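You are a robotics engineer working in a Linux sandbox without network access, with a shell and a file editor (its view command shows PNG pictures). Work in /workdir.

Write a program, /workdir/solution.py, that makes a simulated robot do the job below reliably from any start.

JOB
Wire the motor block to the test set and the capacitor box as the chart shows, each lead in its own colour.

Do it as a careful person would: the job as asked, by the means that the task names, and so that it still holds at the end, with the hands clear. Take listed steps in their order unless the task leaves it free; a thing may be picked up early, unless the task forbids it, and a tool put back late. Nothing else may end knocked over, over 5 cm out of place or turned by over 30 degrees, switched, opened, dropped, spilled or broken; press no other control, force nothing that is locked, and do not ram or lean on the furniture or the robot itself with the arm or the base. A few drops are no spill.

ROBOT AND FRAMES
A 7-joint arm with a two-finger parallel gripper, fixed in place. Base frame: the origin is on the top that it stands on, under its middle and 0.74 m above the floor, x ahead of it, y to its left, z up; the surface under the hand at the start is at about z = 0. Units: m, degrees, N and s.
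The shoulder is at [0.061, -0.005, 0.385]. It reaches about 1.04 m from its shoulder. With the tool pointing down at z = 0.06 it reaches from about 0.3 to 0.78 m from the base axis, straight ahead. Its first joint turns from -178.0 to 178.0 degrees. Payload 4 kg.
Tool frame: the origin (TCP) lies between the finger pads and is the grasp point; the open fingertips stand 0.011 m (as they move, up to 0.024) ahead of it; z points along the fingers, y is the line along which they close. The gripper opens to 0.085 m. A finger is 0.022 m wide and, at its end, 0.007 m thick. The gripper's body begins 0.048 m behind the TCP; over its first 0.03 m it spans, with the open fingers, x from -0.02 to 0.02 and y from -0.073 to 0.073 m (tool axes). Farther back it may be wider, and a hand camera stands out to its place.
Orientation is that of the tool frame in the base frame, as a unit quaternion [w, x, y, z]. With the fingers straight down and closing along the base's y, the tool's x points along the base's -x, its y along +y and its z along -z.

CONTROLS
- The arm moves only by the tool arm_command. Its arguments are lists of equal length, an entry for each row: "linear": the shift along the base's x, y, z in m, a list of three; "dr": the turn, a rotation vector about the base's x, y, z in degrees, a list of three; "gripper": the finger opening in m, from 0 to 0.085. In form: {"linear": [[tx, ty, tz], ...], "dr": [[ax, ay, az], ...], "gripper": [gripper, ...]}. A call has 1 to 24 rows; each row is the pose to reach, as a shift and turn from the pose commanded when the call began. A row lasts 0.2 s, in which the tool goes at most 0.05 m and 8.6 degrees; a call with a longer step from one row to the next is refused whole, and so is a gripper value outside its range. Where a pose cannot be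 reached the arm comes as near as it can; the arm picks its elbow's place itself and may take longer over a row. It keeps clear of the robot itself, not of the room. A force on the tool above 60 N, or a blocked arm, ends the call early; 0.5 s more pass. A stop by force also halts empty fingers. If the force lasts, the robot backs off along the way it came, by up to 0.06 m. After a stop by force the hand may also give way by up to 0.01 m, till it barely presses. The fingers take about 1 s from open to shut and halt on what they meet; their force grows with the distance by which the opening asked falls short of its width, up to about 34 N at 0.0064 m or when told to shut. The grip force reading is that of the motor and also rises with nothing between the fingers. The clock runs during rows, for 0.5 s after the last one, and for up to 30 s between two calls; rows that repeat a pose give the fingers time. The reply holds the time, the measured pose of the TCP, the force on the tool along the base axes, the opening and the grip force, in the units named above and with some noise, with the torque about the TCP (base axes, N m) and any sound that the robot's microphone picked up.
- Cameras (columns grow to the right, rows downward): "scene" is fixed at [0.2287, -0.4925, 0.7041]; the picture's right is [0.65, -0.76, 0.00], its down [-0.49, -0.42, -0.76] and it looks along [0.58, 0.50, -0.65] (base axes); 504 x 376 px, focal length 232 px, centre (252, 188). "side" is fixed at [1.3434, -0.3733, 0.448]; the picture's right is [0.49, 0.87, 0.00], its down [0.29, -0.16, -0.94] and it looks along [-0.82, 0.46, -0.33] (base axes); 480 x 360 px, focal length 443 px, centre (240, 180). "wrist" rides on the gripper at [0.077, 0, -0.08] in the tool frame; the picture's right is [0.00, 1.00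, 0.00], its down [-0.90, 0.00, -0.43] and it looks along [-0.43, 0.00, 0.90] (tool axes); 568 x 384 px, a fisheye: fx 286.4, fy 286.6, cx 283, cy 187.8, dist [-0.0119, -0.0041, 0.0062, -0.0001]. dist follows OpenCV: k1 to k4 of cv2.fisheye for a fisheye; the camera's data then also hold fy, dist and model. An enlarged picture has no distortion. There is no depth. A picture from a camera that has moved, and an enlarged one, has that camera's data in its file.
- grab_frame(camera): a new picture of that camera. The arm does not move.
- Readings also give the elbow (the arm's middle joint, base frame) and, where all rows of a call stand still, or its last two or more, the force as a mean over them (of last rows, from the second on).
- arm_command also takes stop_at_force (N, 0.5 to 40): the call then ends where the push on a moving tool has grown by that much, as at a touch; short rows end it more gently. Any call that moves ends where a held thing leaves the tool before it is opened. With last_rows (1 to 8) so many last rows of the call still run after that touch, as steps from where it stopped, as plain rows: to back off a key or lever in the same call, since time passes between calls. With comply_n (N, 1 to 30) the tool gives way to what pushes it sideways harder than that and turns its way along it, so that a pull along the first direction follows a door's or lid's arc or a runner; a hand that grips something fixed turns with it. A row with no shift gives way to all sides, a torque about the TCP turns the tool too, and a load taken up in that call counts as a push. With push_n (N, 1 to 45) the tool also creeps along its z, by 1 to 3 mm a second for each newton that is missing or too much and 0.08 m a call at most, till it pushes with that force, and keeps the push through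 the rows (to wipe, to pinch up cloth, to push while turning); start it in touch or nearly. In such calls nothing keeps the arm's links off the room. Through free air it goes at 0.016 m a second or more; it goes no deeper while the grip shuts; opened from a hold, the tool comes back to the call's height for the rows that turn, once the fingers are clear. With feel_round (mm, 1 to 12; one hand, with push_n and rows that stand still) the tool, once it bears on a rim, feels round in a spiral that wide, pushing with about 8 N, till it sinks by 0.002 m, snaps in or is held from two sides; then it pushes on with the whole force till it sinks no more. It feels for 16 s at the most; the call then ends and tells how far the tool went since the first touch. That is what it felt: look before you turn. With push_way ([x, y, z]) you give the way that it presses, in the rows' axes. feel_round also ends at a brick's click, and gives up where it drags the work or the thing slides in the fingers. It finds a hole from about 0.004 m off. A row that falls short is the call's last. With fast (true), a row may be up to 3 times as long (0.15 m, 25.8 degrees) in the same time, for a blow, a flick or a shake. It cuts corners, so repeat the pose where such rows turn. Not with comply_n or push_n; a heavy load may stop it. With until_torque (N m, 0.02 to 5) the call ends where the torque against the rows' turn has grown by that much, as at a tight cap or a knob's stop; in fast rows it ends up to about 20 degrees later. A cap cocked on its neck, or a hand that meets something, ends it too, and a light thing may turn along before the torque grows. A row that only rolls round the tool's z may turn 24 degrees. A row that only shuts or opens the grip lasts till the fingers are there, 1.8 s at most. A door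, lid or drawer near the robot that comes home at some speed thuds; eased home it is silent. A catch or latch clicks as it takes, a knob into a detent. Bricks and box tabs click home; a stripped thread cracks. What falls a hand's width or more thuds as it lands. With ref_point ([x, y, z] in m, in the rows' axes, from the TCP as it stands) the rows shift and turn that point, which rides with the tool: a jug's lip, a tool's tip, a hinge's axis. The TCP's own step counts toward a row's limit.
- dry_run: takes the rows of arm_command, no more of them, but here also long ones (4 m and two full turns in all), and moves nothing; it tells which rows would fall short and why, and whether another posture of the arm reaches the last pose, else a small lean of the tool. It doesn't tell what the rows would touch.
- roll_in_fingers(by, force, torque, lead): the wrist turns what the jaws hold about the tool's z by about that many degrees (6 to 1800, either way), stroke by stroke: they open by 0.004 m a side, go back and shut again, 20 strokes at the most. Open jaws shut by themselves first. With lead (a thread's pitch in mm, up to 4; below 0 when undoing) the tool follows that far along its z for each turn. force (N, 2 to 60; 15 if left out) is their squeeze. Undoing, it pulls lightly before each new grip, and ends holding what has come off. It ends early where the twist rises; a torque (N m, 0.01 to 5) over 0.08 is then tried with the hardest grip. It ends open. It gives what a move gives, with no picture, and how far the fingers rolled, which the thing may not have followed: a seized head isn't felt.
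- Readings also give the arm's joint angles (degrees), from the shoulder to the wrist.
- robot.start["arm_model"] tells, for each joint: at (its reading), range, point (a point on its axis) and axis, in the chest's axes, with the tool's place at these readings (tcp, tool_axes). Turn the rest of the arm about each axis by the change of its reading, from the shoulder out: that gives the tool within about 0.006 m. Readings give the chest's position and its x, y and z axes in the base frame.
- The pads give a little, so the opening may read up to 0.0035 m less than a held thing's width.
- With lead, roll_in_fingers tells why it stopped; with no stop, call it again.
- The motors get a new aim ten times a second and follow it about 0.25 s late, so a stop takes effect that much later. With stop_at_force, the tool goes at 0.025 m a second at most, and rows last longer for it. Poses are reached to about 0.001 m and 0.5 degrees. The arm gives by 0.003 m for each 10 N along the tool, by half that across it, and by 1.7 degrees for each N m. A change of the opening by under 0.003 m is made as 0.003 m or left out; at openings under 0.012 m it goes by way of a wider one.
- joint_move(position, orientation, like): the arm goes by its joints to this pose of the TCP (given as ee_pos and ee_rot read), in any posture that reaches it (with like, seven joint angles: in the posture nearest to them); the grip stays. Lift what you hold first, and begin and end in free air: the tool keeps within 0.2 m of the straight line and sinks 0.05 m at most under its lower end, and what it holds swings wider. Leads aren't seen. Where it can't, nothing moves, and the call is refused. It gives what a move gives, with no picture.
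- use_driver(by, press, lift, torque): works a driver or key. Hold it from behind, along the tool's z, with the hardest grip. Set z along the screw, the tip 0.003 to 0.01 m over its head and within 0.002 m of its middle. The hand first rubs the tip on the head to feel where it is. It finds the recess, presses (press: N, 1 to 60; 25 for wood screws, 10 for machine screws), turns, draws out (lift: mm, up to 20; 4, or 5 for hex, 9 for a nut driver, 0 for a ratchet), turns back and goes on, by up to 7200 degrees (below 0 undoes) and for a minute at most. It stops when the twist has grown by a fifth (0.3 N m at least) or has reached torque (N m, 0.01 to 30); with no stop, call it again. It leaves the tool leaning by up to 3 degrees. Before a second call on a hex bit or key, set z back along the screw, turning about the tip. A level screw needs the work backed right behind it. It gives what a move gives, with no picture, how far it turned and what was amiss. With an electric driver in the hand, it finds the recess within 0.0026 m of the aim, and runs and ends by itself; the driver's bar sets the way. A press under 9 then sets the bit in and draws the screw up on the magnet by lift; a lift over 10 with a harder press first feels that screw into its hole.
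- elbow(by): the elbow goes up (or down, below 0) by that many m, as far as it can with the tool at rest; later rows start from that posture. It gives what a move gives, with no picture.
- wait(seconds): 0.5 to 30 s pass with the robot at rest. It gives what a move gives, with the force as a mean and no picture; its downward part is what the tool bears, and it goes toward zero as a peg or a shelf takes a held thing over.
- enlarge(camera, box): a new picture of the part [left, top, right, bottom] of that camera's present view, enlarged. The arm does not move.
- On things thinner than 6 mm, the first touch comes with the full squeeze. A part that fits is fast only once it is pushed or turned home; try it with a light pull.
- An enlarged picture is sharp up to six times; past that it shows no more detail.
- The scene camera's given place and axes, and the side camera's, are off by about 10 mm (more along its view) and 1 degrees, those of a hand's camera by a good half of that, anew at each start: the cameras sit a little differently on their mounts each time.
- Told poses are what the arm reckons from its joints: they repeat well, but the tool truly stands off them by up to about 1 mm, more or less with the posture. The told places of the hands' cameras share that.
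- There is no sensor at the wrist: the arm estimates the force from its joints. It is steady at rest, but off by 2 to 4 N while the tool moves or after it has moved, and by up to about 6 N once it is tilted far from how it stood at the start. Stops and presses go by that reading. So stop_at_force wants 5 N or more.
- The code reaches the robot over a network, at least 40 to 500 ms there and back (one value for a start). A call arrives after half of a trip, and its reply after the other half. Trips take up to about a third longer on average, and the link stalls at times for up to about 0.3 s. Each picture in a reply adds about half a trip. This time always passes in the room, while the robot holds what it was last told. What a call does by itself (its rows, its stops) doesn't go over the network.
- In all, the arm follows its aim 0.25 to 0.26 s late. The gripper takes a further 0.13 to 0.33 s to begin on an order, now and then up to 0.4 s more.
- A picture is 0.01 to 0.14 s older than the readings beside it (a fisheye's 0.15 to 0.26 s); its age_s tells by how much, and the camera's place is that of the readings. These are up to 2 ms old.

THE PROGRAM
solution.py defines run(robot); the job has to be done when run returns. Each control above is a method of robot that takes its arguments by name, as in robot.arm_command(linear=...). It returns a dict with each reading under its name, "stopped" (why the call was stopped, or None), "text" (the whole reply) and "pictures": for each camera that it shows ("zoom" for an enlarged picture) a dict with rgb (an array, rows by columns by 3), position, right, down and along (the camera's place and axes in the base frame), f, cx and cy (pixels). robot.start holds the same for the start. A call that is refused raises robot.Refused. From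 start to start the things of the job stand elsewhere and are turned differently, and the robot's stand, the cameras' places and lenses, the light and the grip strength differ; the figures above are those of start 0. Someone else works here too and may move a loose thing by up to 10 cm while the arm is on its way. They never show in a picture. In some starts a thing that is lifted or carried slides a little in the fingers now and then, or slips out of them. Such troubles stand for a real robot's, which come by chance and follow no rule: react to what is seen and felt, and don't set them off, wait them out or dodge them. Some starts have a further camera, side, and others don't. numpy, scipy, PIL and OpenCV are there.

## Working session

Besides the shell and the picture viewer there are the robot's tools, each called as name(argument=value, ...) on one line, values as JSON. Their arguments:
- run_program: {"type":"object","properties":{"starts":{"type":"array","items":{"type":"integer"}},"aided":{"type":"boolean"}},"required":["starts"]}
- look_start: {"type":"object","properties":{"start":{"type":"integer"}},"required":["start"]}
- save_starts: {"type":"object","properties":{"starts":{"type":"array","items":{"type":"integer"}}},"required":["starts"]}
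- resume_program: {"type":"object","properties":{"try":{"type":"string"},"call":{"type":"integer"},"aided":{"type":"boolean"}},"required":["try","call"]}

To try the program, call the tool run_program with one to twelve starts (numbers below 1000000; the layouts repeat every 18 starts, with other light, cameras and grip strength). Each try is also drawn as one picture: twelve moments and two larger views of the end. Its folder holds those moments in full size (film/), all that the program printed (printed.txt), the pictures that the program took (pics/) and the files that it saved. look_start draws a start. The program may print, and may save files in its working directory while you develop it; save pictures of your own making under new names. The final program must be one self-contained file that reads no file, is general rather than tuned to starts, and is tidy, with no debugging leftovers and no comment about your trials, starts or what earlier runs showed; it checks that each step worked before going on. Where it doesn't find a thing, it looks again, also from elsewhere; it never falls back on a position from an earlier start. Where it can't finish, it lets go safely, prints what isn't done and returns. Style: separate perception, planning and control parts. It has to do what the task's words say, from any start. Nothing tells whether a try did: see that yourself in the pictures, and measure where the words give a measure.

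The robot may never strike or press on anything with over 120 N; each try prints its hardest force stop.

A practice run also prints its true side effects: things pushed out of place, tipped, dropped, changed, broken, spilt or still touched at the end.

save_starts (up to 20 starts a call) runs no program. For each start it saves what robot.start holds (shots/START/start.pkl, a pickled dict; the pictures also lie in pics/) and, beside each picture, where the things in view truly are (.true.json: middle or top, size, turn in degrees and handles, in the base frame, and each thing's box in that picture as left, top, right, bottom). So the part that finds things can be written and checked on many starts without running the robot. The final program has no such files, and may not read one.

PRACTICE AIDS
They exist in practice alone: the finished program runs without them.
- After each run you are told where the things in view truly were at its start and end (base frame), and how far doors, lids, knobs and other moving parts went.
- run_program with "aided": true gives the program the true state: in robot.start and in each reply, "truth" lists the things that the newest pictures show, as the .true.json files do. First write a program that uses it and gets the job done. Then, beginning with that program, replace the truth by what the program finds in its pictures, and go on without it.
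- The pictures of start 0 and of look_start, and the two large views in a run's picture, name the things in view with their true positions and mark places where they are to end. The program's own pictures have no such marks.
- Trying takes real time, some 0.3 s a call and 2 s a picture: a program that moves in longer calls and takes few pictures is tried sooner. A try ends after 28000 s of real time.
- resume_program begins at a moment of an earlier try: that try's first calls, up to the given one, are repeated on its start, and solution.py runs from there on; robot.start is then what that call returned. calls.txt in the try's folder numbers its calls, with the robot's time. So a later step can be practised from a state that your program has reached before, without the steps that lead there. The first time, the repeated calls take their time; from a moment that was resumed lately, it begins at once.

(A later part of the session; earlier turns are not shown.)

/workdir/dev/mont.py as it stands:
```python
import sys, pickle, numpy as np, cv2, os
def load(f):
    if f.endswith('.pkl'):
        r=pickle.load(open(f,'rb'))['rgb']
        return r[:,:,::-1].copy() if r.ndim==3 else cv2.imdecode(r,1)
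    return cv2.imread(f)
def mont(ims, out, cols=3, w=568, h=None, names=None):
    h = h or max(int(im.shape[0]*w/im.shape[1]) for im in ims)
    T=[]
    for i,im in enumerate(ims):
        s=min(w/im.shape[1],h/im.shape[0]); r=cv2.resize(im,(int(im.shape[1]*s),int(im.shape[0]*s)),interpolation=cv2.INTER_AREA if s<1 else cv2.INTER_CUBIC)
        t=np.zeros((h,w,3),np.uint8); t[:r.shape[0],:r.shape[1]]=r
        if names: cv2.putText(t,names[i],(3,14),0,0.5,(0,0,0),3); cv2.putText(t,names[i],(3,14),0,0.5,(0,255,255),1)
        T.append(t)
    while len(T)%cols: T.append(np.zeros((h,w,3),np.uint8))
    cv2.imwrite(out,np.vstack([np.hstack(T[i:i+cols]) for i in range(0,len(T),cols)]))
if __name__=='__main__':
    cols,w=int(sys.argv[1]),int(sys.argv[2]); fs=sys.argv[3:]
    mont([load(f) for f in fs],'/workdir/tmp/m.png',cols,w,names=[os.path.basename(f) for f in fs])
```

run_program(starts=[0,1,2,3,4,5,7,10,11,13,15,16], aided=true)

```text
start 0: the program ran to its end; ended at 1180 s after 604 calls; force stops 0; side effects: none; picture: runs/011_start0/film.png
truly, at the start (base frame, m): red test lead middle [0.538, -0.076, 0.003]; red test plug middle [0.282, -0.081, 0.007], turned -173.0 degrees; red test plug middle [0.794, -0.07, 0.007], turned 167.0 degrees; blue test lead middle [0.395, 0.1, 0.005]; blue test plug middle [0.147, 0.083, 0.007], turned -71.0 degrees; blue test plug middle [0.632, 0.121, 0.008], turned 96.0 degrees; yellow test lead middle [0.458, -0.029, 0.003]; yellow test plug middle [0.205, -0.071, 0.007], turned -113.0 degrees; yellow test plug middle [0.71, 0.013, 0.007], turned 9.0 degrees; brown test lead middle [0.556, 0.013, 0.003]; brown test plug middle [0.301, 0.028, 0.007], turned -164.0 degrees; brown test plug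 middle [0.812, -0.002, 0.007], turned 126.0 degrees; green test lead middle [0.546, 0.092, 0.003]; green test plug middle [0.302, 0.087, 0.007], turned 96.0 degrees; green test plug middle [0.796, 0.133, 0.007], turned 166.0 degrees
truly, at the end (base frame, m): red test lead middle [0.492, 0.036, 0.03]; red test plug middle [0.317, 0.138, 0.045], turned 85.0 degrees; red test plug middle [0.664, 0.137, 0.045], turned 140.0 degrees; blue test lead middle [0.406, -0.005, 0.017]; blue test plug middle [0.17, -0.018, 0.007], turned -97.0 degrees; blue test plug middle [0.559, 0.138, 0.045], turned -163.0 degrees; yellow test lead middle [0.562, 0.025, 0.019]; yellow test plug middle [0.421, 0.138, 0.045], turned 46.0 degrees; yellow test plug middle [0.716, 0.137, 0.045], turned -126.0 degrees; brown test lead middle [0.608, 0.009, 0.026]; brown test plug middle [0.708, 0.027, 0.008], turned 133.0 degrees; brown test plug middle [0.513, 0.137, 0.045], turned -169.0 degrees; green test lead middle [0.389, 0.021, 0.02]; green test plug middle [0.269, 0.136, 0.045], turned 100.0 degrees; green test plug middle [0.467, 0.138, 0.045], turned -27.0 degrees
Not done: no plug is home in socket 1 (brown), socket 2 (blue).
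t 1179.5 calls 604 {'pinch': 22, 'the lead did not come along': 2, 'the cable does not lie free': 1}

start 1: the program ran to its end; ended at 1132 s after 610 calls; force stops 0; side effects: none; picture: runs/011_start1/film.png
truly, at the start (base frame, m): red test lead middle [0.416, 0.163, 0.003]; red test plug middle [0.672, 0.163, 0.007], turned 9.0 degrees; red test plug middle [0.16, 0.163, 0.007], turned -14.0 degrees; blue test lead middle [0.595, 0.075, 0.003]; blue test plug middle [0.848, 0.037, 0.007], turned -4.0 degrees; blue test plug middle [0.342, 0.11, 0.007], turned -7.0 degrees; yellow test lead middle [0.427, 0.038, 0.004]; yellow test plug middle [0.673, -0.029, 0.007], turned 98.0 degrees; yellow test plug middle [0.178, 0.092, 0.007], turned -74.0 degrees; brown test lead middle [0.52, 0.065, 0.005]; brown test plug middle [0.771, 0.075, 0.007], turned -9.0 degrees; brown test plug middle [0.266, 0.034, 0.007], turned -120.0 degrees; green test lead middle [0.45, 0.01, 0.003]; green test plug middle [0.705, 0.007, 0.007], turned 124.0 degrees; green test plug middle [0.195, 0.011, 0.007], turned -38.0 degrees
truly, at the end (base frame, m): red test lead middle [0.466, 0.059, 0.024]; red test plug middle [0.633, -0.037, 0.045], turned -145.0 degrees; red test plug middle [0.286, -0.038, 0.045], turned 106.0 degrees; blue test lead middle [0.566, 0.068, 0.021]; blue test plug middle [0.729, -0.037, 0.045], turned -45.0 degrees; blue test plug middle [0.391, -0.038, 0.045], turned 64.0 degrees; yellow test lead middle [0.383, 0.074, 0.018]; yellow test plug middle [0.529, -0.038, 0.045], turned 114.0 degrees; yellow test plug middle [0.234, -0.038, 0.045], turned 76.0 degrees; brown test lead middle [0.508, 0.145, -0.011]; brown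 test plug middle [0.532, 0.228, -0.185], turned -30.0 degrees; brown test plug middle [0.437, -0.038, 0.045], turned 167.0 degrees; green test lead middle [0.527, 0.053, 0.026]; green test plug middle [0.681, -0.038, 0.045], turned -154.0 degrees; green test plug middle [0.483, -0.038, 0.045], turned -23.0 degrees
Not done: no plug is home in socket 1 (brown).
t 1132.2 calls 610 {'pinch': 20, 'the fingers missed the cable': 1, 'the cable does not lie free': 4, 'FELT short': 1}

start 2: the program ran to its end; ended at 1341 s after 593 calls; force stops 0; side effects: none; picture: runs/011_start2/film.png
truly, at the start (base frame, m): red test lead middle [0.437, 0.2, 0.003]; red test plug middle [0.693, 0.195, 0.007], turned 7.0 degrees; red test plug middle [0.181, 0.205, 0.007], turned -16.0 degrees; blue test lead middle [0.646, 0.067, 0.003]; blue test plug middle [0.901, 0.042, 0.007], turned -30.0 degrees; blue test plug middle [0.391, 0.092, 0.007], turned -11.0 degrees; yellow test lead middle [0.444, 0.133, 0.003]; yellow test plug middle [0.699, 0.147, 0.007], turned 9.0 degrees; yellow test plug middle [0.188, 0.119, 0.007], turned -13.0 degrees; brown test lead middle [0.557, 0.042, 0.003]; brown test plug middle [0.805, 0.098, 0.007], turned -153.0 degrees; brown test plug middle [0.302, 0.022, 0.007], turned -11.0 degrees; green test lead middle [0.426, 0.016, 0.003]; green test plug middle [0.682, 0.026, 0.007], turned 23.0 degrees; green test plug middle [0.176, 0.047, 0.007], turned -56.0 degrees
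truly, at the end (base frame, m): red test lead middle [0.455, 0.113, 0.025]; red test plug middle [0.633, 0.012, 0.045], turned -106.0 degrees; red test plug middle [0.286, 0.013, 0.045], turned 122.0 degrees; blue test lead middle [0.562, 0.107, 0.019]; blue test plug middle [0.729, 0.012, 0.045], turned -141.0 degrees; blue test plug middle [0.391, 0.012, 0.045], turned 92.0 degrees; yellow test lead middle [0.407, 0.114, 0.025]; yellow test plug middle [0.529, 0.013, 0.045], turned -37.0 degrees; yellow test plug middle [0.234, 0.012, 0.045], turned 59.0 degrees; brown test lead middle [0.508, 0.127, 0.019]; brown test plug middle [0.691, 0.154, 0.008], turned -179.0 degrees; brown test plug middle [0.437, 0.012, 0.045], turned 0.0 degrees; green test lead middle [0.645, 0.18, 0.017]; green test plug middle [0.491, 0.126, 0.011], turned 121.0 degrees; green test plug middle [0.681, 0.012, 0.045], turned 180.0 degrees
Not done: no plug is home in socket 1 (brown), socket 6 (green).
t 1341.0 calls 593 {'pinch': 21, 'the cable does not lie free': 5, 'the fingers missed the cable': 1, 'something is in the way of the fingers': 1, 'the lead did not come along': 1}

start 3: the program ran to its end; ended at 1097 s after 573 calls; force stops 0; side effects: none; picture: runs/011_start3/film.png
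truly, at the start (base frame, m): red test lead middle [0.313, 0.213, 0.003]; red test plug middle [0.569, 0.203, 0.007], turned 6.0 degrees; red test plug middle [0.057, 0.224, 0.007], turned -17.0 degrees; blue test lead middle [0.535, 0.162, 0.003]; blue test plug middle [0.791, 0.153, 0.007], turned 2.0 degrees; blue test plug middle [0.279, 0.171, 0.007], turned -9.0 degrees; yellow test lead middle [0.429, 0.074, 0.005]; yellow test plug middle [0.678, 0.027, 0.007], turned 91.0 degrees; yellow test plug middle [0.188, 0.149, 0.007], turned -75.0 degrees; brown test lead middle [0.61, 0.057, 0.003]; brown test plug middle [0.864, 0.079, 0.007], turned 16.0 degrees; brown test plug middle [0.355, 0.043, 0.007], turned -26.0 degrees; green test lead middle [0.455, 0.102, 0.003]; green test plug middle [0.711, 0.123, 0.007], turned 17.0 degrees; green test plug middle [0.2, 0.079, 0.007], turned -23.0 degrees; wiring chart middle [0.16, -0.278, 0.133], turned -174.0 degrees
truly, at the end (base frame, m): red test lead middle [0.461, 0.112, 0.02]; red test plug middle [0.633, 0.012, 0.045], turned -101.0 degrees; red test plug middle [0.286, 0.012, 0.045], turned 47.0 degrees; blue test lead middle [0.556, 0.113, 0.022]; blue test plug middle [0.729, 0.012, 0.045], turned -112.0 degrees; blue test plug middle [0.391, 0.012, 0.045], turned 125.0 degrees; yellow test lead middle [0.412, 0.078, 0.017]; yellow test plug middle [0.529, 0.012, 0.045], turned 1.0 degrees; yellow test plug middle [0.231, 0.046, 0.007], turned -150.0 degrees; brown test lead middle [0.562, 0.165, 0.01]; brown test plug middle [0.773, 0.131, 0.007], turned -138.0 degrees; brown test plug middle [0.437, 0.012, 0.045], turned 139.0 degrees; green test lead middle [0.544, 0.118, 0.019]; green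 test plug middle [0.681, 0.013, 0.045], turned -48.0 degrees; green test plug middle [0.483, 0.012, 0.045], turned 148.0 degrees
Not done: no plug is home in socket 1 (brown), socket 5 (yellow), socket 10 (yellow).
t 1097.4 calls 573 {'pinch': 21, 'the cable does not lie free': 7}

start 4: the program ran to its end; ended at 1166 s after 601 calls; force stops 0; side effects: none; picture: runs/011_start4/film.png
truly, at the start (base frame, m): red test lead middle [0.502, -0.055, 0.003]; red test plug middle [0.246, -0.071, 0.007], turned -165.0 degrees; red test plug middle [0.757, -0.036, 0.007], turned 170.0 degrees; blue test lead middle [0.393, -0.046, 0.003]; blue test plug middle [0.137, -0.061, 0.007], turned -172.0 degrees; blue test plug middle [0.648, -0.031, 0.007], turned 172.0 degrees; yellow test lead middle [0.598, 0.008, 0.003]; yellow test plug middle [0.342, -0.003, 0.007], turned -172.0 degrees; yellow test plug middle [0.854, 0.019, 0.007], turned 166.0 degrees; brown test lead middle [0.405, 0.094, 0.003]; brown test plug middle [0.149, 0.079, 0.007], turned -168.0 degrees; brown test plug middle [0.66, 0.11, 0.007], turned 170.0 degrees; green test lead middle [0.483, 0.117, 0.003]; green test plug middle [0.227, 0.114, 0.007], turned -139.0 degrees; green test plug middle [0.739, 0.119, 0.007], turned 93.0 degrees
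truly, at the end (base frame, m): red test lead middle [0.487, 0.033, 0.049]; red test plug middle [0.317, 0.137, 0.045], turned 61.0 degrees; red test plug middle [0.664, 0.138, 0.045], turned -153.0 degrees; blue test lead middle [0.415, 0.0, 0.013]; blue test plug middle [0.18, 0.004, 0.007], turned -7.0 degrees; blue test plug middle [0.559, 0.138, 0.045], turned -161.0 degrees; yellow test lead middle [0.566, 0.025, 0.019]; yellow test plug middle [0.421, 0.138, 0.045], turned 64.0 degrees; yellow test plug middle [0.716, 0.137, 0.045], turned -141.0 degrees; brown test lead middle [0.473, 0.027, 0.033]; brown test plug middle [0.29, 0.016, 0.007], turned 89.0 degrees; brown test plug middle [0.513, 0.138, 0.045], turned -149.0 degrees; green test lead middle [0.413, 0.038, 0.019]; green test plug middle [0.269, 0.138, 0.045], turned 32.0 degrees; green test plug middle [0.467, 0.138, 0.045], turned 176.0 degrees
Not done: no plug is home in socket 1 (brown), socket 2 (blue).
t 1165.5 calls 601 {'pinch': 22, 'the cable is not where it was seen': 1}

start 5: the program ran to its end; ended at 1356 s after 596 calls; force stops 6, the hardest at 66 N; side effects: none; picture: runs/011_start5/film.png
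truly, at the start (base frame, m): red test lead middle [0.621, -0.035, 0.003]; red test plug middle [0.366, -0.062, 0.007], turned -166.0 degrees; red test plug middle [0.875, -0.009, 0.007], turned -179.0 degrees; blue test lead middle [0.475, -0.019, 0.003]; blue test plug middle [0.219, -0.029, 0.007], turned -174.0 degrees; blue test plug middle [0.73, 0.005, 0.007], turned -175.0 degrees; yellow test lead middle [0.598, 0.095, 0.004]; yellow test plug middle [0.346, 0.12, 0.007], turned 92.0 degrees; yellow test plug middle [0.853, 0.079, 0.007], turned 94.0 degrees; brown test lead middle [0.49, 0.081, 0.004]; brown test plug middle [0.238, 0.047, 0.007], turned 115.0 degrees; brown test plug middle [0.739, 0.125, 0.007], turned 19.0 degrees; green test lead middle [0.52, 0.078, 0.003]; green test plug middle [0.269, 0.089, 0.007], turned -108.0 degrees; green test plug middle [0.771, 0.073, 0.007], turned -127.0 degrees
truly, at the end (base frame, m): red test lead middle [0.491, 0.037, 0.023]; red test plug middle [0.317, 0.138, 0.045], turned 36.0 degrees; red test plug middle [0.664, 0.138, 0.045], turned -95.0 degrees; blue test lead middle [0.4, 0.005, 0.02]; blue test plug middle [0.16, 0.022, 0.007], turned 137.0 degrees; blue test plug middle [0.559, 0.138, 0.045], turned 104.0 degrees; yellow test lead middle [0.577, 0.043, 0.025]; yellow test plug middle [0.421, 0.137, 0.045], turned 125.0 degrees; yellow test plug middle [0.716, 0.137, 0.045], turned -161.0 degrees; brown test lead middle [0.527, 0.029, 0.034]; brown test plug middle [0.445, 0.07, 0.013], turned -108.0 degrees; brown test plug middle [0.513, 0.137, 0.045], turned -6.0 degrees; green test lead middle [0.421, 0.036, 0.022]; green test plug middle [0.269, 0.138, 0.045], turned 93.0 degrees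; green test plug middle [0.467, 0.137, 0.045], turned -143.0 degrees
Not done: no plug is home in socket 1 (brown), socket 2 (blue).
t 1355.9 calls 596 {'pinch': 17, 'something is in the way of the fingers': 1, 'the cable does not lie free': 3, 'the hand did not get there': 1}

start 7: the program ran to its end; ended at 1230 s after 607 calls; force stops 0; side effects: none; picture: runs/011_start7/film.png
truly, at the start (base frame, m): red test lead middle [0.466, 0.093, 0.004]; red test plug middle [0.718, 0.131, 0.007], turned -126.0 degrees; red test plug middle [0.211, 0.082, 0.007], turned 17.0 degrees; blue test lead middle [0.575, 0.088, 0.003]; blue test plug middle [0.828, 0.116, 0.007], turned -22.0 degrees; blue test plug middle [0.321, 0.076, 0.007], turned -70.0 degrees; yellow test lead middle [0.4, 0.032, 0.003]; yellow test plug middle [0.656, 0.029, 0.007], turned 5.0 degrees; yellow test plug middle [0.144, 0.035, 0.007], turned -17.0 degrees; brown test lead middle [0.541, -0.062, 0.004]; brown test plug middle [0.795, -0.051, 0.007], turned 54.0 degrees; brown test plug middle [0.286, -0.07, 0.007], turned -167.0 degrees; green test lead middle [0.403, -0.055, 0.003]; green test plug middle [0.655, -0.075, 0.007], turned 167.0 degrees; green test plug middle [0.148, -0.048, 0.007], turned -121.0 degrees; wiring chart middle [0.132, -0.332, 0.133], turned -169.0 degrees
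truly, at the end (base frame, m): red test lead middle [0.46, 0.013, 0.027]; red test plug middle [0.633, -0.088, 0.045], turned -57.0 degrees; red test plug middle [0.286, -0.088, 0.045], turned 128.0 degrees; blue test lead middle [0.559, 0.012, 0.018]; blue test plug middle [0.729, -0.088, 0.045], turned -65.0 degrees; blue test plug middle [0.391, -0.088, 0.045], turned 36.0 degrees; yellow test lead middle [0.32, 0.036, 0.012]; yellow test plug middle [0.537, 0.059, 0.007], turned 147.0 degrees; yellow test plug middle [0.234, -0.087, 0.045], turned 169.0 degrees; brown test lead middle [0.508, 0.063, 0.01]; brown test plug middle [0.719, 0.056, 0.007], turned 84.0 degrees; brown test plug middle [0.437, -0.088, 0.045], turned 133.0 degrees; green test lead middle [0.568, 0.038, 0.023]; green test plug middle [0.681, -0.088, 0.045], turned 0.0 degrees; green test plug middle [0.483, -0.088, 0.045], turned 0.0 degrees
Not done: no plug is home in socket 1 (brown), socket 5 (yellow).
t 1229.5 calls 607 {'pinch': 22, 'the lead did not come along': 1}

start 10: the program ran to its end; ended at 1170 s after 611 calls; force stops 0; side effects: wt brown lead is still touched; picture: runs/011_start10/film.png
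truly, at the start (base frame, m): red test lead middle [0.43, -0.071, 0.003]; red test plug middle [0.174, -0.066, 0.007], turned -173.0 degrees; red test plug middle [0.686, -0.077, 0.007], turned 164.0 degrees; blue test lead middle [0.418, -0.02, 0.003]; blue test plug middle [0.162, -0.029, 0.007], turned -174.0 degrees; blue test plug middle [0.673, -0.011, 0.007], turned 175.0 degrees; yellow test lead middle [0.591, 0.038, 0.003]; yellow test plug middle [0.344, 0.01, 0.007], turned 105.0 degrees; yellow test plug middle [0.841, 0.059, 0.007], turned 129.0 degrees; brown test lead middle [0.399, 0.043, 0.004]; brown test plug middle [0.147, 0.034, 0.007], turned -93.0 degrees; brown test plug middle [0.649, 0.014, 0.007], turned 0.0 degrees; green test lead middle [0.431, 0.07, 0.003]; green test plug middle [0.175, 0.069, 0.007], turned -155.0 degrees; green test plug middle [0.687, 0.072, 0.007], turned 156.0 degrees
truly, at the end (base frame, m): red test lead middle [0.498, 0.037, 0.031]; red test plug middle [0.317, 0.138, 0.045], turned 108.0 degrees; red test plug middle [0.664, 0.138, 0.045], turned -91.0 degrees; blue test lead middle [0.487, 0.0, 0.03]; blue test plug middle [0.298, -0.019, 0.007], turned 126.0 degrees; blue test plug middle [0.559, 0.137, 0.045], turned -164.0 degrees; yellow test lead middle [0.572, 0.023, 0.028]; yellow test plug middle [0.421, 0.138, 0.045], turned 63.0 degrees; yellow test plug middle [0.716, 0.137, 0.045], turned -66.0 degrees; brown test lead middle [0.483, 0.023, 0.058]; brown test plug middle [0.351, -0.014, 0.012], turned -166.0 degrees; brown test plug middle [0.513, 0.138, 0.045], turned -176.0 degrees; green test lead middle [0.389, 0.018, 0.017]; green test plug middle [0.269, 0.136, 0.045], turned 114.0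 degrees; green test plug middle [0.467, 0.138, 0.045], turned -88.0 degrees
Not done: no plug is home in socket 1 (brown), socket 2 (blue).
t 1169.6 calls 611 {'pinch': 22, 'the cable does not lie free': 1}

start 11: the program ran to its end; ended at 1032 s after 512 calls; force stops 0; side effects: none; picture: runs/011_start11/film.png
truly, at the start (base frame, m): red test lead middle [0.466, 0.124, 0.003]; red test plug middle [0.722, 0.121, 0.007], turned 8.0 degrees; red test plug middle [0.21, 0.127, 0.007], turned -15.0 degrees; blue test lead middle [0.616, 0.074, 0.003]; blue test plug middle [0.872, 0.072, 0.007], turned 4.0 degrees; blue test plug middle [0.36, 0.075, 0.007], turned -8.0 degrees; yellow test lead middle [0.459, 0.056, 0.003]; yellow test plug middle [0.714, 0.037, 0.007], turned 1.0 degrees; yellow test plug middle [0.203, 0.075, 0.007], turned -21.0 degrees; brown test lead middle [0.568, -0.063, 0.003]; brown test plug middle [0.824, -0.065, 0.007], turned 36.0 degrees; brown test plug middle [0.312, -0.062, 0.007], turned -43.0 degrees; green test lead middle [0.408, -0.018, 0.003]; green test plug middle [0.657, -0.077, 0.007], turned 167.0 degrees; green test plug middle [0.157, 0.035, 0.007], turned -25.0 degrees
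truly, at the end (base frame, m): red test lead middle [0.453, 0.013, 0.028]; red test plug middle [0.633, -0.088, 0.045], turned -123.0 degrees; red test plug middle [0.286, -0.088, 0.045], turned 25.0 degrees; blue test lead middle [0.559, 0.017, 0.025]; blue test plug middle [0.729, -0.088, 0.045], turned -117.0 degrees; blue test plug middle [0.391, -0.088, 0.045], turned 79.0 degrees; yellow test lead middle [0.386, 0.025, 0.02]; yellow test plug middle [0.529, -0.088, 0.045], turned -89.0 degrees; yellow test plug middle [0.234, -0.088, 0.045], turned 113.0 degrees; brown test lead middle [0.473, 0.04, 0.031]; brown test plug middle [0.632, 0.026, 0.008], turned -149.0 degrees; brown test plug middle [0.437, -0.088, 0.045], turned -55.0 degrees; green test lead middle [0.552, 0.028, 0.019]; green test plug middle [0.681, -0.088, 0.045], turned -180.0 degrees; green test plug middle [0.483, -0.088, 0.045], turned 77.0 degrees
Not done: no plug is home in socket 1 (brown).
t 1029.9 calls 512 {'pinch': 13, 'the cable does not lie free': 3}

start 13: the program ran to its end; ended at 895 s after 471 calls; force stops 0; side effects: none; picture: runs/011_start13/film.png
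truly, at the start (base frame, m): red test lead middle [0.382, 0.23, 0.003]; red test plug middle [0.638, 0.233, 0.007], turned 9.0 degrees; red test plug middle [0.126, 0.227, 0.007], turned -14.0 degrees; blue test lead middle [0.581, 0.179, 0.003]; blue test plug middle [0.836, 0.168, 0.007], turned 2.0 degrees; blue test plug middle [0.329, 0.202, 0.007], turned 26.0 degrees; yellow test lead middle [0.397, 0.141, 0.003]; yellow test plug middle [0.651, 0.14, 0.007], turned 20.0 degrees; yellow test plug middle [0.144, 0.169, 0.007], turned -2.0 degrees; brown test lead middle [0.513, 0.016, 0.004]; brown test plug middle [0.768, 0.01, 0.007], turned 72.0 degrees; brown test plug middle [0.26, 0.01, 0.007], turned -138.0 degrees; green test lead middle [0.415, 0.033, 0.004]; green test plug middle [0.67, 0.032, 0.007], turned -33.0 degrees; green test plug middle [0.162, 0.015, 0.007], turned -39.0 degrees
truly, at the end (base frame, m): red test lead middle [0.461, 0.116, 0.026]; red test plug middle [0.633, 0.012, 0.045], turned -32.0 degrees; red test plug middle [0.286, 0.013, 0.045], turned -89.0 degrees; blue test lead middle [0.557, 0.115, 0.024]; blue test plug middle [0.729, 0.012, 0.045], turned -20.0 degrees; blue test plug middle [0.391, 0.012, 0.045], turned 110.0 degrees; yellow test lead middle [0.376, 0.123, 0.02]; yellow test plug middle [0.529, 0.013, 0.045], turned -43.0 degrees; yellow test plug middle [0.234, 0.012, 0.045], turned 50.0 degrees; brown test lead middle [0.488, 0.129, 0.016]; brown test plug middle [0.674, 0.083, 0.007], turned 48.0 degrees; brown test plug middle [0.437, 0.012, 0.045], turned 163.0 degrees; green test lead middle [0.542, 0.114, 0.02]; green test plug middle [0.681, 0.012, 0.045], turned -180.0 degrees; green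 test plug middle [0.483, 0.012, 0.045], turned -180.0 degrees
Not done: no plug is home in socket 1 (brown).
t 893.5 calls 471 {'pinch': 6, 'something is in the way of the fingers': 1}

start 15: the program ran to its end; ended at 1220 s after 571 calls; force stops 0; side effects: none; picture: runs/011_start15/film.png
truly, at the start (base frame, m): red test lead middle [0.652, -0.043, 0.003]; red test plug middle [0.397, -0.075, 0.007], turned -164.0 degrees; red test plug middle [0.905, -0.012, 0.007], turned 173.0 degrees; blue test lead middle [0.529, 0.079, 0.004]; blue test plug middle [0.278, 0.122, 0.007], turned -6.0 degrees; blue test plug middle [0.782, 0.054, 0.007], turned 173.0 degrees; yellow test lead middle [0.647, 0.032, 0.003]; yellow test plug middle [0.392, 0.02, 0.007], turned -171.0 degrees; yellow test plug middle [0.902, 0.052, 0.007], turned 173.0 degrees; brown test lead middle [0.456, 0.039, 0.003]; brown test plug middle [0.2, 0.031, 0.007], turned -160.0 degrees; brown test plug middle [0.712, 0.049, 0.007], turned 171.0 degrees; green test lead middle [0.433, 0.094, 0.003]; green test plug middle [0.182, 0.081, 0.007], turned 143.0 degrees; green test plug middle [0.686, 0.101, 0.007], turned 100.0 degrees
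truly, at the end (base frame, m): red test lead middle [0.696, -0.06, -0.029]; red test plug middle [0.7, -0.132, -0.24], turned 87.0 degrees; red test plug middle [0.664, 0.137, 0.045], turned -4.0 degrees; blue test lead middle [0.453, 0.01, 0.013]; blue test plug middle [0.267, 0.0, 0.007], turned 48.0 degrees; blue test plug middle [0.559, 0.138, 0.045], turned -146.0 degrees; yellow test lead middle [0.565, 0.026, 0.025]; yellow test plug middle [0.421, 0.138, 0.045], turned 17.0 degrees; yellow test plug middle [0.716, 0.137, 0.045], turned -162.0 degrees; brown test lead middle [0.43, -0.007, 0.014]; brown test plug middle [0.299, 0.053, 0.007], turned -144.0 degrees; brown test plug middle [0.513, 0.138, 0.045], turned 179.0 degrees; green test lead middle [0.407, 0.041, 0.012]; green test plug middle [0.173, 0.066, 0.007], turned 54.0 degrees; green test plug middle [0.625, -0.016, 0.009], turned -74.0 degrees; wiring chart middle [0.815, 0.302, 0.133], turned -16.0 degrees
Not done: no plug is home in socket 1 (brown), socket 2 (blue), socket 3 (green), socket 4 (red), socket 6 (green).
t 1219.9 calls 571 {'pinch': 23, 'the lead did not come along': 3, 'the cable does not lie free': 2, 'the plug is not where it was seen': 1}

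start 16: the program ran to its end; ended at 1357 s after 635 calls; force stops 0; side effects: none; picture: runs/011_start16/film.png
truly, at the start (base frame, m): red test lead middle [0.41, 0.1, 0.005]; red test plug middle [0.659, 0.047, 0.02], turned -23.0 degrees; red test plug middle [0.156, 0.124, 0.007], turned 4.0 degrees; blue test lead middle [0.597, 0.09, 0.003]; blue test plug middle [0.85, 0.119, 0.007], turned 18.0 degrees; blue test plug middle [0.343, 0.061, 0.007], turned -3.0 degrees; yellow test lead middle [0.392, 0.051, 0.003]; yellow test plug middle [0.648, 0.052, 0.007], turned -18.0 degrees; yellow test plug middle [0.136, 0.053, 0.007], turned -12.0 degrees; brown test lead middle [0.584, -0.018, 0.003]; brown test plug middle [0.838, -0.05, 0.007], turned 24.0 degrees; brown test plug middle [0.332, 0.019, 0.007], turned -41.0 degrees; green test lead middle [0.522, -0.007, 0.004]; green test plug middle [0.775, 0.032, 0.007], turned -90.0 degrees; green test plug middle [0.271, -0.053, 0.007], turned 104.0 degrees; wiring chart middle [0.159, -0.295, 0.133], turned -178.0 degrees
truly, at the end (base frame, m): red test lead middle [0.456, 0.007, 0.029]; red test plug middle [0.633, -0.088, 0.045], turned -90.0 degrees; red test plug middle [0.286, -0.088, 0.045], turned 109.0 degrees; blue test lead middle [0.559, 0.015, 0.023]; blue test plug middle [0.729, -0.088, 0.045], turned -98.0 degrees; blue test plug middle [0.391, -0.088, 0.045], turned 19.0 degrees; yellow test lead middle [0.379, 0.023, 0.02]; yellow test plug middle [0.529, -0.088, 0.045], turned -155.0 degrees; yellow test plug middle [0.234, -0.087, 0.045], turned 89.0 degrees; brown test lead middle [0.391, 0.057, 0.012]; brown test plug middle [0.552, 0.106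, 0.007], turned 94.0 degrees; brown test plug middle [0.437, -0.088, 0.045], turned 18.0 degrees; green test lead middle [0.567, 0.035, 0.017]; green test plug middle [0.681, -0.088, 0.045], turned -59.0 degrees; green test plug middle [0.483, -0.088, 0.045], turned 128.0 degrees; wiring chart middle [0.159, -0.295, 0.133], turned -178.0 degrees
Not done: no plug is home in socket 1 (brown).
t 1357.0 calls 635 {'pinch': 20}
```

```bash
cd /workdir && grep -v "^  \[" runs/011_start13/log.txt | grep -E "^(ROUND|serve|pinch|NO DRAG|SETBACK|  lay)" | cut -c1-170 | head -70; grep "dry" runs/011_start13/log.txt | grep "fall short" | tail -3
```

```text
ROUND 0 call 35 t=56.4 filled=[] [0, 6, 2, 5, 9, 4, 7, 1, 3, 8]
serve brown 0 True [-0.263  0.01   0.006] 90
NO DRAG
serve brown 6 True [0.271 0.007 0.006] -81
  lay: expect [0.272 0.072 0.007] -80.843
pinch [0.198 0.019 0.007] run 0.075 yaw -33.183 way -78.183 52 to [0.188 0.09  0.028] -60.0
ROUND 1 call 51 t=89.6 filled=[] [2, 5, 0, 6, 9, 4, 7, 1, 3, 8]
serve green 2 True [-0.163  0.032  0.006] 90
pinch [0.078 0.051 0.007] run 0.243 yaw -58.465 way 99.535 30 to [0.17  0.107 0.031] -78.465
ROUND 2 call 67 t=128.8 filled=[] [0, 6, 2, 9, 4, 7, 1, '5?', 3, 8]
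serve brown 0 True [-0.243  0.009  0.006] 86
pinch [-0.074  0.027  0.007] run 0.17 yaw 39.478 way 84.478 42 to [0.006 0.113 0.03 ] 19.478
ROUND 3 call 83 t=163.2 filled=[] [0, 2, 6, 9, 4, 7, 1, 3, '5?', 8]
serve brown 0 True [-0.141  0.008  0.006] 62
  lay: expect [-0.161  0.045  0.007] 63.235
pinch [-0.088  0.036  0.007] run 0.06 yaw 61.171 way 61.171 52 to [-0.098  0.078  0.028] 60.0
ROUND 4 call 99 t=195.5 filled=[] [2, 9, 4, 6, 7, 1, 0, 3, '5?', 8]
serve green 2 True [-0.07   0.078  0.007] 71
ROUND 5 call 124 t=245.4 filled=[2] [5, 0, 6, 9, 4, 7, 1, 3, 8]
serve green 5 True [0.282 0.024 0.006] -71
  lay: expect [0.285 0.114 0.007] -84.857
pinch [0.226 0.043 0.007] run 0.058 yaw -53.835 way -75.835 30 to [0.224 0.119 0.031] -80.0
ROUND 6 call 140 t=279.2 filled=[2] [0, 5, 6, 9, 4, 7, 1, 3, 8]
serve brown 0 True [-0.213  0.017  0.007] 48
NO DRAG
serve green 5 True [0.287 0.109 0.007] -92
SETBACK something is in the way of the fingers
ROUND 7 call 157 t=306.7 filled=[2] [0, 5, 6, 9, 4, 7, 1, 3, 8]
serve brown 0 True [-0.213  0.016  0.007] 48
NO DRAG
serve green 5 True [0.287 0.109 0.007] -92
ROUND 8 call 182 t=357.8 filled=[2, 5] [0, 6, 9, 4, 7, 1, 3, 8]
serve brown 0 True [-0.213  0.016  0.007] 48
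NO DRAG
serve brown 6 True [0.278 0.079 0.007] -94
ROUND 9 call 208 t=407.8 filled=[2, 5, 6] [0, 9, 4, 7, 1, 3, 8]
serve brown 0 True [-0.215  0.016  0.007] 44
NO DRAG
serve yellow 9 True [0.387 0.169 0.007] -92
ROUND 10 call 233 t=456.6 filled=[2, 5, 6, 9] [0, 4, 7, 1, 3, 8]
serve brown 0 True [-0.215  0.016  0.006] 42
NO DRAG
serve yellow 4 True [-0.155  0.14   0.007] 68
ROUND 11 call 257 t=504.7 filled=[2, 4, 5, 6, 9] [0, 7, 1, 3, 8]
serve brown 0 True [-0.214  0.016  0.006] 40
pinch [-0.007  0.167  0.007] run 0.275 yaw -84.659 way 95.341 30 to [0.101 0.157 0.031] -84.659
ROUND 12 call 273 t=540.3 filled=[2, 4, 5, 6, 9] [7, 1, 3, 8, 0]
serve blue 7 True [0.201 0.202 0.007] -89
ROUND 13 call 298 t=589.3 filled=[2, 4, 5, 6, 7, 9] [1, 3, 8, 0]
serve blue 1 True [-0.308  0.166  0.007] 88
ROUND 14 call 324 t=639.0 filled=[1, 2, 4, 5, 6, 7, 9] [3, 8, 0]
serve red 3 True [-0.132  0.234  0.006] 92
ROUND 15 call 354 t=696.5 filled=[1, 2, 3, 4, 5, 6, 7, 9] [8, 0]
serve red 8 True [0.314 0.222 0.007] -100
ROUND 16 call 379 t=746.2 filled=[1, 2, 3, 4, 5, 6, 7, 8, 9] [0]
serve brown 0 True [-0.166  0.076  0.007] 55
NO DRAG
ROUND 17 call 386 t=757.7 filled=[1, 2, 3, 4, 5, 6, 7, 8, 9] [0]
serve brown 0 True [-0.166  0.076  0.007] 56
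NO DRAG
ROUND 18 call 393 t=768.7 filled=[1, 2, 3, 4, 5, 6, 7, 8, 9] [0]
serve brown 0 True [-0.166  0.076  0.007] 56
NO DRAG
ROUND 19 call 400 t=780.0 filled=[1, 2, 3, 4, 5, 6, 7, 8, 9] [0]
serve brown 0 True [-0.166  0.076  0.006] 57
NO DRAG
ROUND 20 call 407 t=791.6 filled=[1, 2, 3, 4, 5, 6, 7, 8, 9] [0]
serve brown 0 True [-0.166  0.077  0.006] 56
NO DRAG
ROUND 21 call 414 t=802.6 filled=[1, 2, 3, 4, 5, 6, 7, 8, 9] [0]
  [457] dry would fall short: row 9, 10 (row 9: joint 4 at its end (1 is at the shoulder); short by 0.018 m and 7.0 degrees; no clear posture reaches the last pose from here; it does with the tool turned by [0.0, -21.0, 21.0] degrees about the base axes)
  [464] dry would fall short: row 9, 10 (row 9: joint 4 at its end (1 is at the shoulder); short by 0.018 m and 7.0 degrees; no clear posture reaches the last pose from here; it does with the tool turned by [0.0, -21.0, 21.0] degrees about the base axes)
  [471] dry would fall short: row 9, 10 (row 9: joint 4 at its end (1 is at the shoulder); short by 0.018 m and 7.0 degrees; no clear posture reaches the last pose from here; it does with the tool turned by [0.0, -21.0, 21.0] degrees about the base axes)
```

```bash
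cd /workdir && python3 dev/mont.py 3 640 runs/011_start13/plan0*.png runs/011_start13/plan1[0-7].png
```

```text
(no output)
```

View /workdir/tmp/m.png

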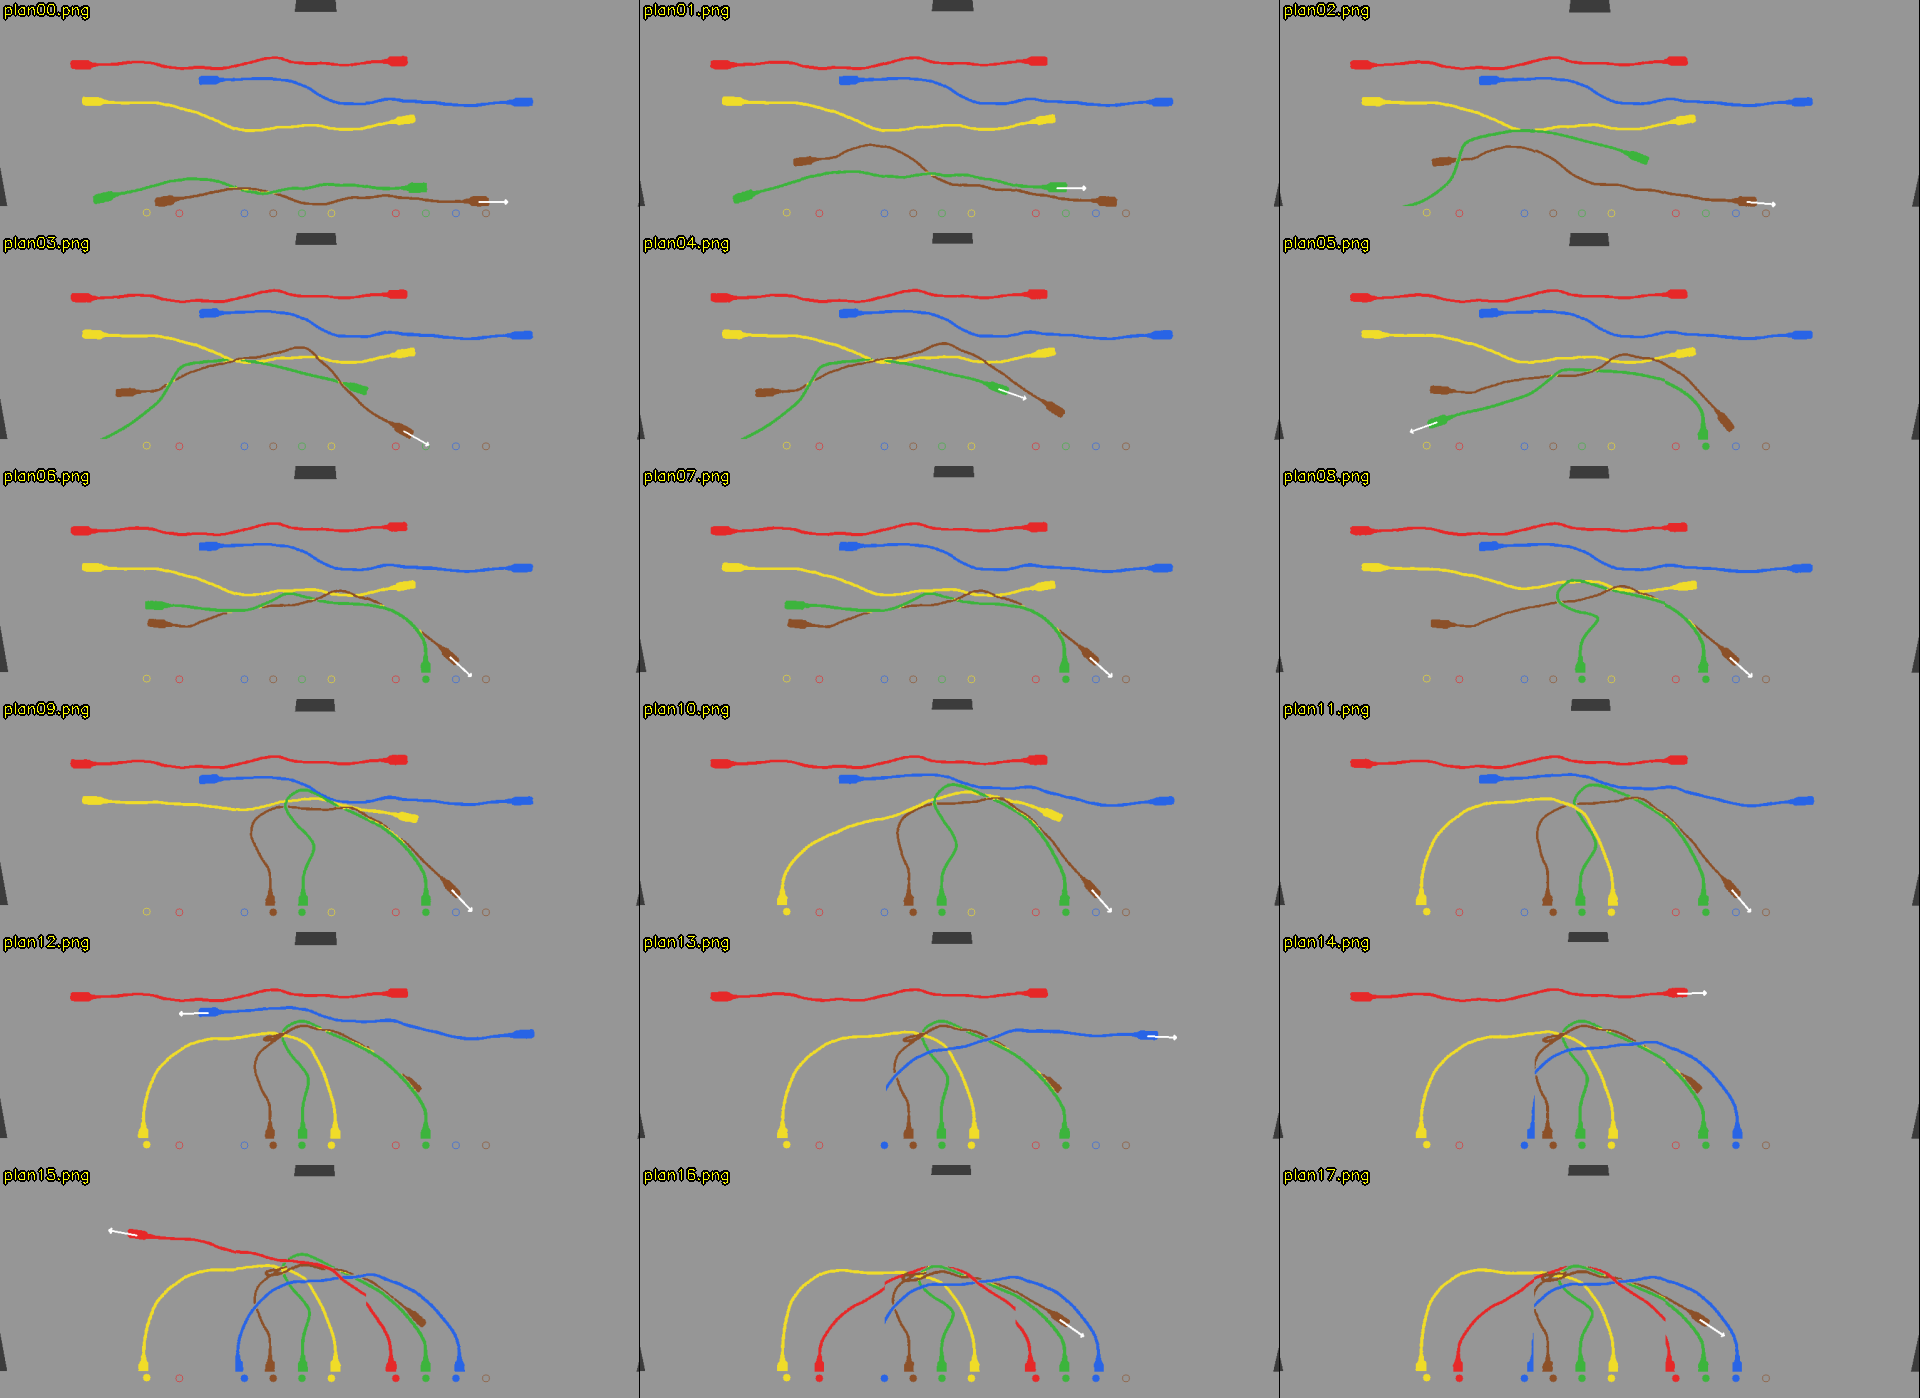

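```bash
cd /workdir && for s in 0 4 5 10 15; do echo == $s; grep "dry" runs/011_start$s/log.txt | grep "fall short" | sed 's/^ *\[[0-9]*\] //' | cut -c1-260 | sort | uniq -c | sort -rn | head -4; done; grep -v "^  \[" runs/011_start10/log.txt | grep -E "^(ROUND|serve|pinch|NO DRAG|SETBACK|  lay)" | cut -c1-150 | head -40
```

```text
== 0
      6 dry would fall short: row 10 (row 10: the arm would meet the robot's body; short by 0.008 m and 0.0 degrees; no clear posture reaches the last pose from here; it does with the tool turned by [3.0, 11.0, 10.0] degrees about the base axes)
      2 dry would fall short: row 9, 10 (row 9: joint 4 at its end (1 is at the shoulder); short by 0.007 m and 6.0 degrees; no clear posture reaches the last pose from here; it does with the tool turned by [0.0, 11.0, 11.0] degrees about the base axes)
      1 dry would fall short: row 9, 10 (row 9: joint 4 at its end (1 is at the shoulder); short by 0.008 m and 6.0 degrees; no clear posture reaches the last pose from here; it does with the tool turned by [0.0, 11.0, 11.0] degrees about the base axes)
      1 dry would fall short: row 9, 10 (row 9: joint 4 at its end (1 is at the shoulder); short by 0.008 m and 5.0 degrees; no clear posture reaches the last pose from here; it does with the tool turned by [0.0, 11.0, 11.0] degrees about the base axes)
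== 4
      4 dry would fall short: row 10 (row 10: the arm would meet the robot's body; short by 0.007 m and 0.0 degrees; no clear posture reaches the last pose from here; it does with the tool turned by [3.0, 11.0, 10.0] degrees about the base axes)
      3 dry would fall short: row 10 (row 10: the arm would meet the robot's body; short by 0.006 m and 0.0 degrees; no clear posture reaches the last pose from here; it does with the tool turned by [3.0, 11.0, 10.0] degrees about the base axes)
      2 dry would fall short: row 9, 10 (row 9: joint 4 at its end (1 is at the shoulder); short by 0.005 m and 6.0 degrees; no clear posture reaches the last pose from here; it does with the tool turned by [0.0, 11.0, 11.0] degrees about the base axes)
      1 dry would fall short: row 9, 10 (row 9: joint 4 at its end (1 is at the shoulder); short by 0.015 m and 3.0 degrees; no clear posture reaches the last pose from here; it does with the tool turned by [0.0, 11.0, 11.0] degrees about the base axes)
== 5
      5 dry would fall short: row 10 (row 10: the arm would meet the robot's body; short by 0.008 m and 0.0 degrees; no clear posture reaches the last pose from here; it does with the tool turned by [3.0, 11.0, 10.0] degrees about the base axes)
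      1 dry would fall short: row 9, 10 (row 9: joint 4 at its end (1 is at the shoulder); short by 0.008 m and 6.0 degrees; no clear posture reaches the last pose from here; it does with the tool turned by [0.0, 11.0, 11.0] degrees about the base axes)
      1 dry would fall short: row 9, 10 (row 9: joint 4 at its end (1 is at the shoulder); short by 0.007 m and 5.0 degrees; no clear posture reaches the last pose from here; it does with the tool turned by [0.0, 11.0, 11.0] degrees about the base axes)
== 10
     10 dry would fall short: row 10 (row 10: the arm would meet the robot's body; short by 0.008 m and 0.0 degrees; no clear posture reaches the last pose from here; it does with the tool turned by [3.0, 11.0, 10.0] degrees about the base axes)
      2 dry would fall short: row 9, 10 (row 9: joint 4 at its end (1 is at the shoulder); short by 0.012 m and 3.0 degrees; no clear posture reaches the last pose from here; it does with the tool turned by [0.0, 11.0, 11.0] degrees about the base axes)
      2 dry would fall short: row 9, 10 (row 9: joint 4 at its end (1 is at the shoulder); short by 0.009 m and 4.0 degrees; no clear posture reaches the last pose from here; it does with the tool turned by [0.0, 11.0, 11.0] degrees about the base axes)
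      1 dry would fall short: row 9, 10 (row 9: joint 4 at its end (1 is at the shoulder); short by 0.018 m and 1.0 degrees; no clear posture reaches the last pose from here; it does with the tool turned by [0.0, 11.0, 11.0] degrees about the base axes)
== 15
      8 dry would fall short: row 10 (row 10: the arm would meet the robot's body; short by 0.008 m and 0.0 degrees; no clear posture reaches the last pose from here; it does with the tool turned by [3.0, 11.0, 10.0] degrees about the base axes)
      1 dry would fall short: row 9, 10 (row 9: joint 4 at its end (1 is at the shoulder); short by 0.015 m and 3.0 degrees; no clear posture reaches the last pose from here; it does with the tool turned by [0.0, 11.0, 11.0] degrees about the base axes)
      1 dry would fall short: row 9, 10 (row 9: joint 4 at its end (1 is at the shoulder); short by 0.009 m and 5.0 degrees; no clear posture reaches the last pose from here; it does with the tool turned by [0.0, 11.0, 11.0] degrees about the base axes)
      1 dry would fall short: row 9, 10 (row 9: joint 4 at its end (1 is at the shoulder); short by 0.008 m and 5.0 degrees; no clear posture reaches the last pose from here; it does with the tool turned by [0.0, 11.0, 11.0] degrees about the base axes)
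ROUND 0 call 35 t=54.8 filled=[] [2, 5, 4, 9, 0, 6, 1, 7, 8, 3]
serve green 2 True [-0.269  0.081  0.007] 90
ROUND 1 call 61 t=109.4 filled=[2] [5, 4, 9, 0, 6, 1, 8, 3, 7]
serve green 5 True [0.284 0.078 0.007] -92
ROUND 2 call 87 t=161.1 filled=[2, 5] [4, 9, 0, 6, 1, 7, 8, 3]
serve yellow 4 True [-0.101  0.168  0.006] 90
ROUND 3 call 112 t=208.3 filled=[2, 4, 5] [9, 0, 1, 8, 3, 6, 7]
serve yellow 9 True [0.415 0.087 0.006] -84
ROUND 4 call 136 t=254.1 filled=[2, 4, 5, 9] [0, 1, 8, 3, 6, 7]
serve brown 0 True [-0.299  0.115  0.007] 89
  lay: expect [-0.298  0.129  0.007] 77.375
pinch [-0.237  0.114  0.007] run 0.062 yaw 92.125 way 92.125 30 to [-0.235  0.144  0.031] 60.0
ROUND 5 call 153 t=286.6 filled=[2, 4, 5, 9] [1, 0, 8, 3, 6, 7]
serve blue 1 True [-0.284  0.179  0.007] 92
  lay: expect [-0.252  0.083  0.007] 51.805
pinch [-0.226  0.176  0.007] run 0.058 yaw 96.789 way 96.789 30 to [-0.205  0.121  0.031] 40.0
ROUND 6 call 170 t=320.7 filled=[2, 4, 5, 9] [0, 1, 8, 3, 6, 7]
serve brown 0 True [-0.293  0.112  0.007] 64
  lay: expect [-0.296  0.149  0.007] 73.07
pinch [-0.24   0.138  0.007] run 0.058 yaw 66.216 way 66.216 30 to [-0.238  0.167  0.031] 60.0
ROUND 7 call 187 t=351.6 filled=[2, 4, 5, 9] [1, 8, 3, 0, 6, 7]
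serve blue 1 True [-0.25   0.072  0.007] 50
  lay: expect [-0.271  0.095  0.007] 52.765
pinch [-0.204  0.11   0.007] run 0.059 yaw 53.573 way 53.573 30 to [-0.223  0.133  0.031] 40.0
ROUND 8 call 204 t=382.8 filled=[2, 4, 5, 9] [8, 3, 0, 1, 6, 7]
serve red 8 True [0.265 0.228 0.006] -91
ROUND 9 call 230 t=433.6 filled=[2, 4, 5, 8, 9] [3, 0, 1, 6, 7]
serve red 3 True [-0.195  0.217  0.007] 94
ROUND 10 call 255 t=482.9 filled=[2, 3, 4, 5, 8, 9] [0, 1, 6, 7]
serve brown 0 True [-0.295  0.14   0.007] 69
  lay: expect [-0.297  0.175  0.007] 75.824
pinch [-0.237  0.161  0.007] run 0.062 yaw 74.668 way 74.668 30 to [-0.235  0.191  0.031] 60.0
ROUND 11 call 272 t=515.6 filled=[2, 3, 4, 5, 8, 9] [1, 0, 6, 7]
serve blue 1 True [-0.268  0.085  0.007] 53
  lay: expect [-0.295  0.118  0.007] 65.783
pinch [-0.219  0.122  0.007] run 0.061 yaw 57.209 way 57.209 30 to [-0.237  0.144  0.031] 60.0
ROUND 12 call 289 t=546.7 filled=[2, 3, 4, 5, 8, 9] [0, 6, 1, 7]
serve brown 0 True [-0.295  0.162  0.006] 68
pinch [-0.184  0.194  0.007] run 0.116 yaw 83.904 way 83.904 30 to [-0.075  0.167  0.031] 93.904
ROUND 13 call 306 t=582.3 filled=[2, 3, 4, 5, 8, 9] [6, 1, 7, 0]
```

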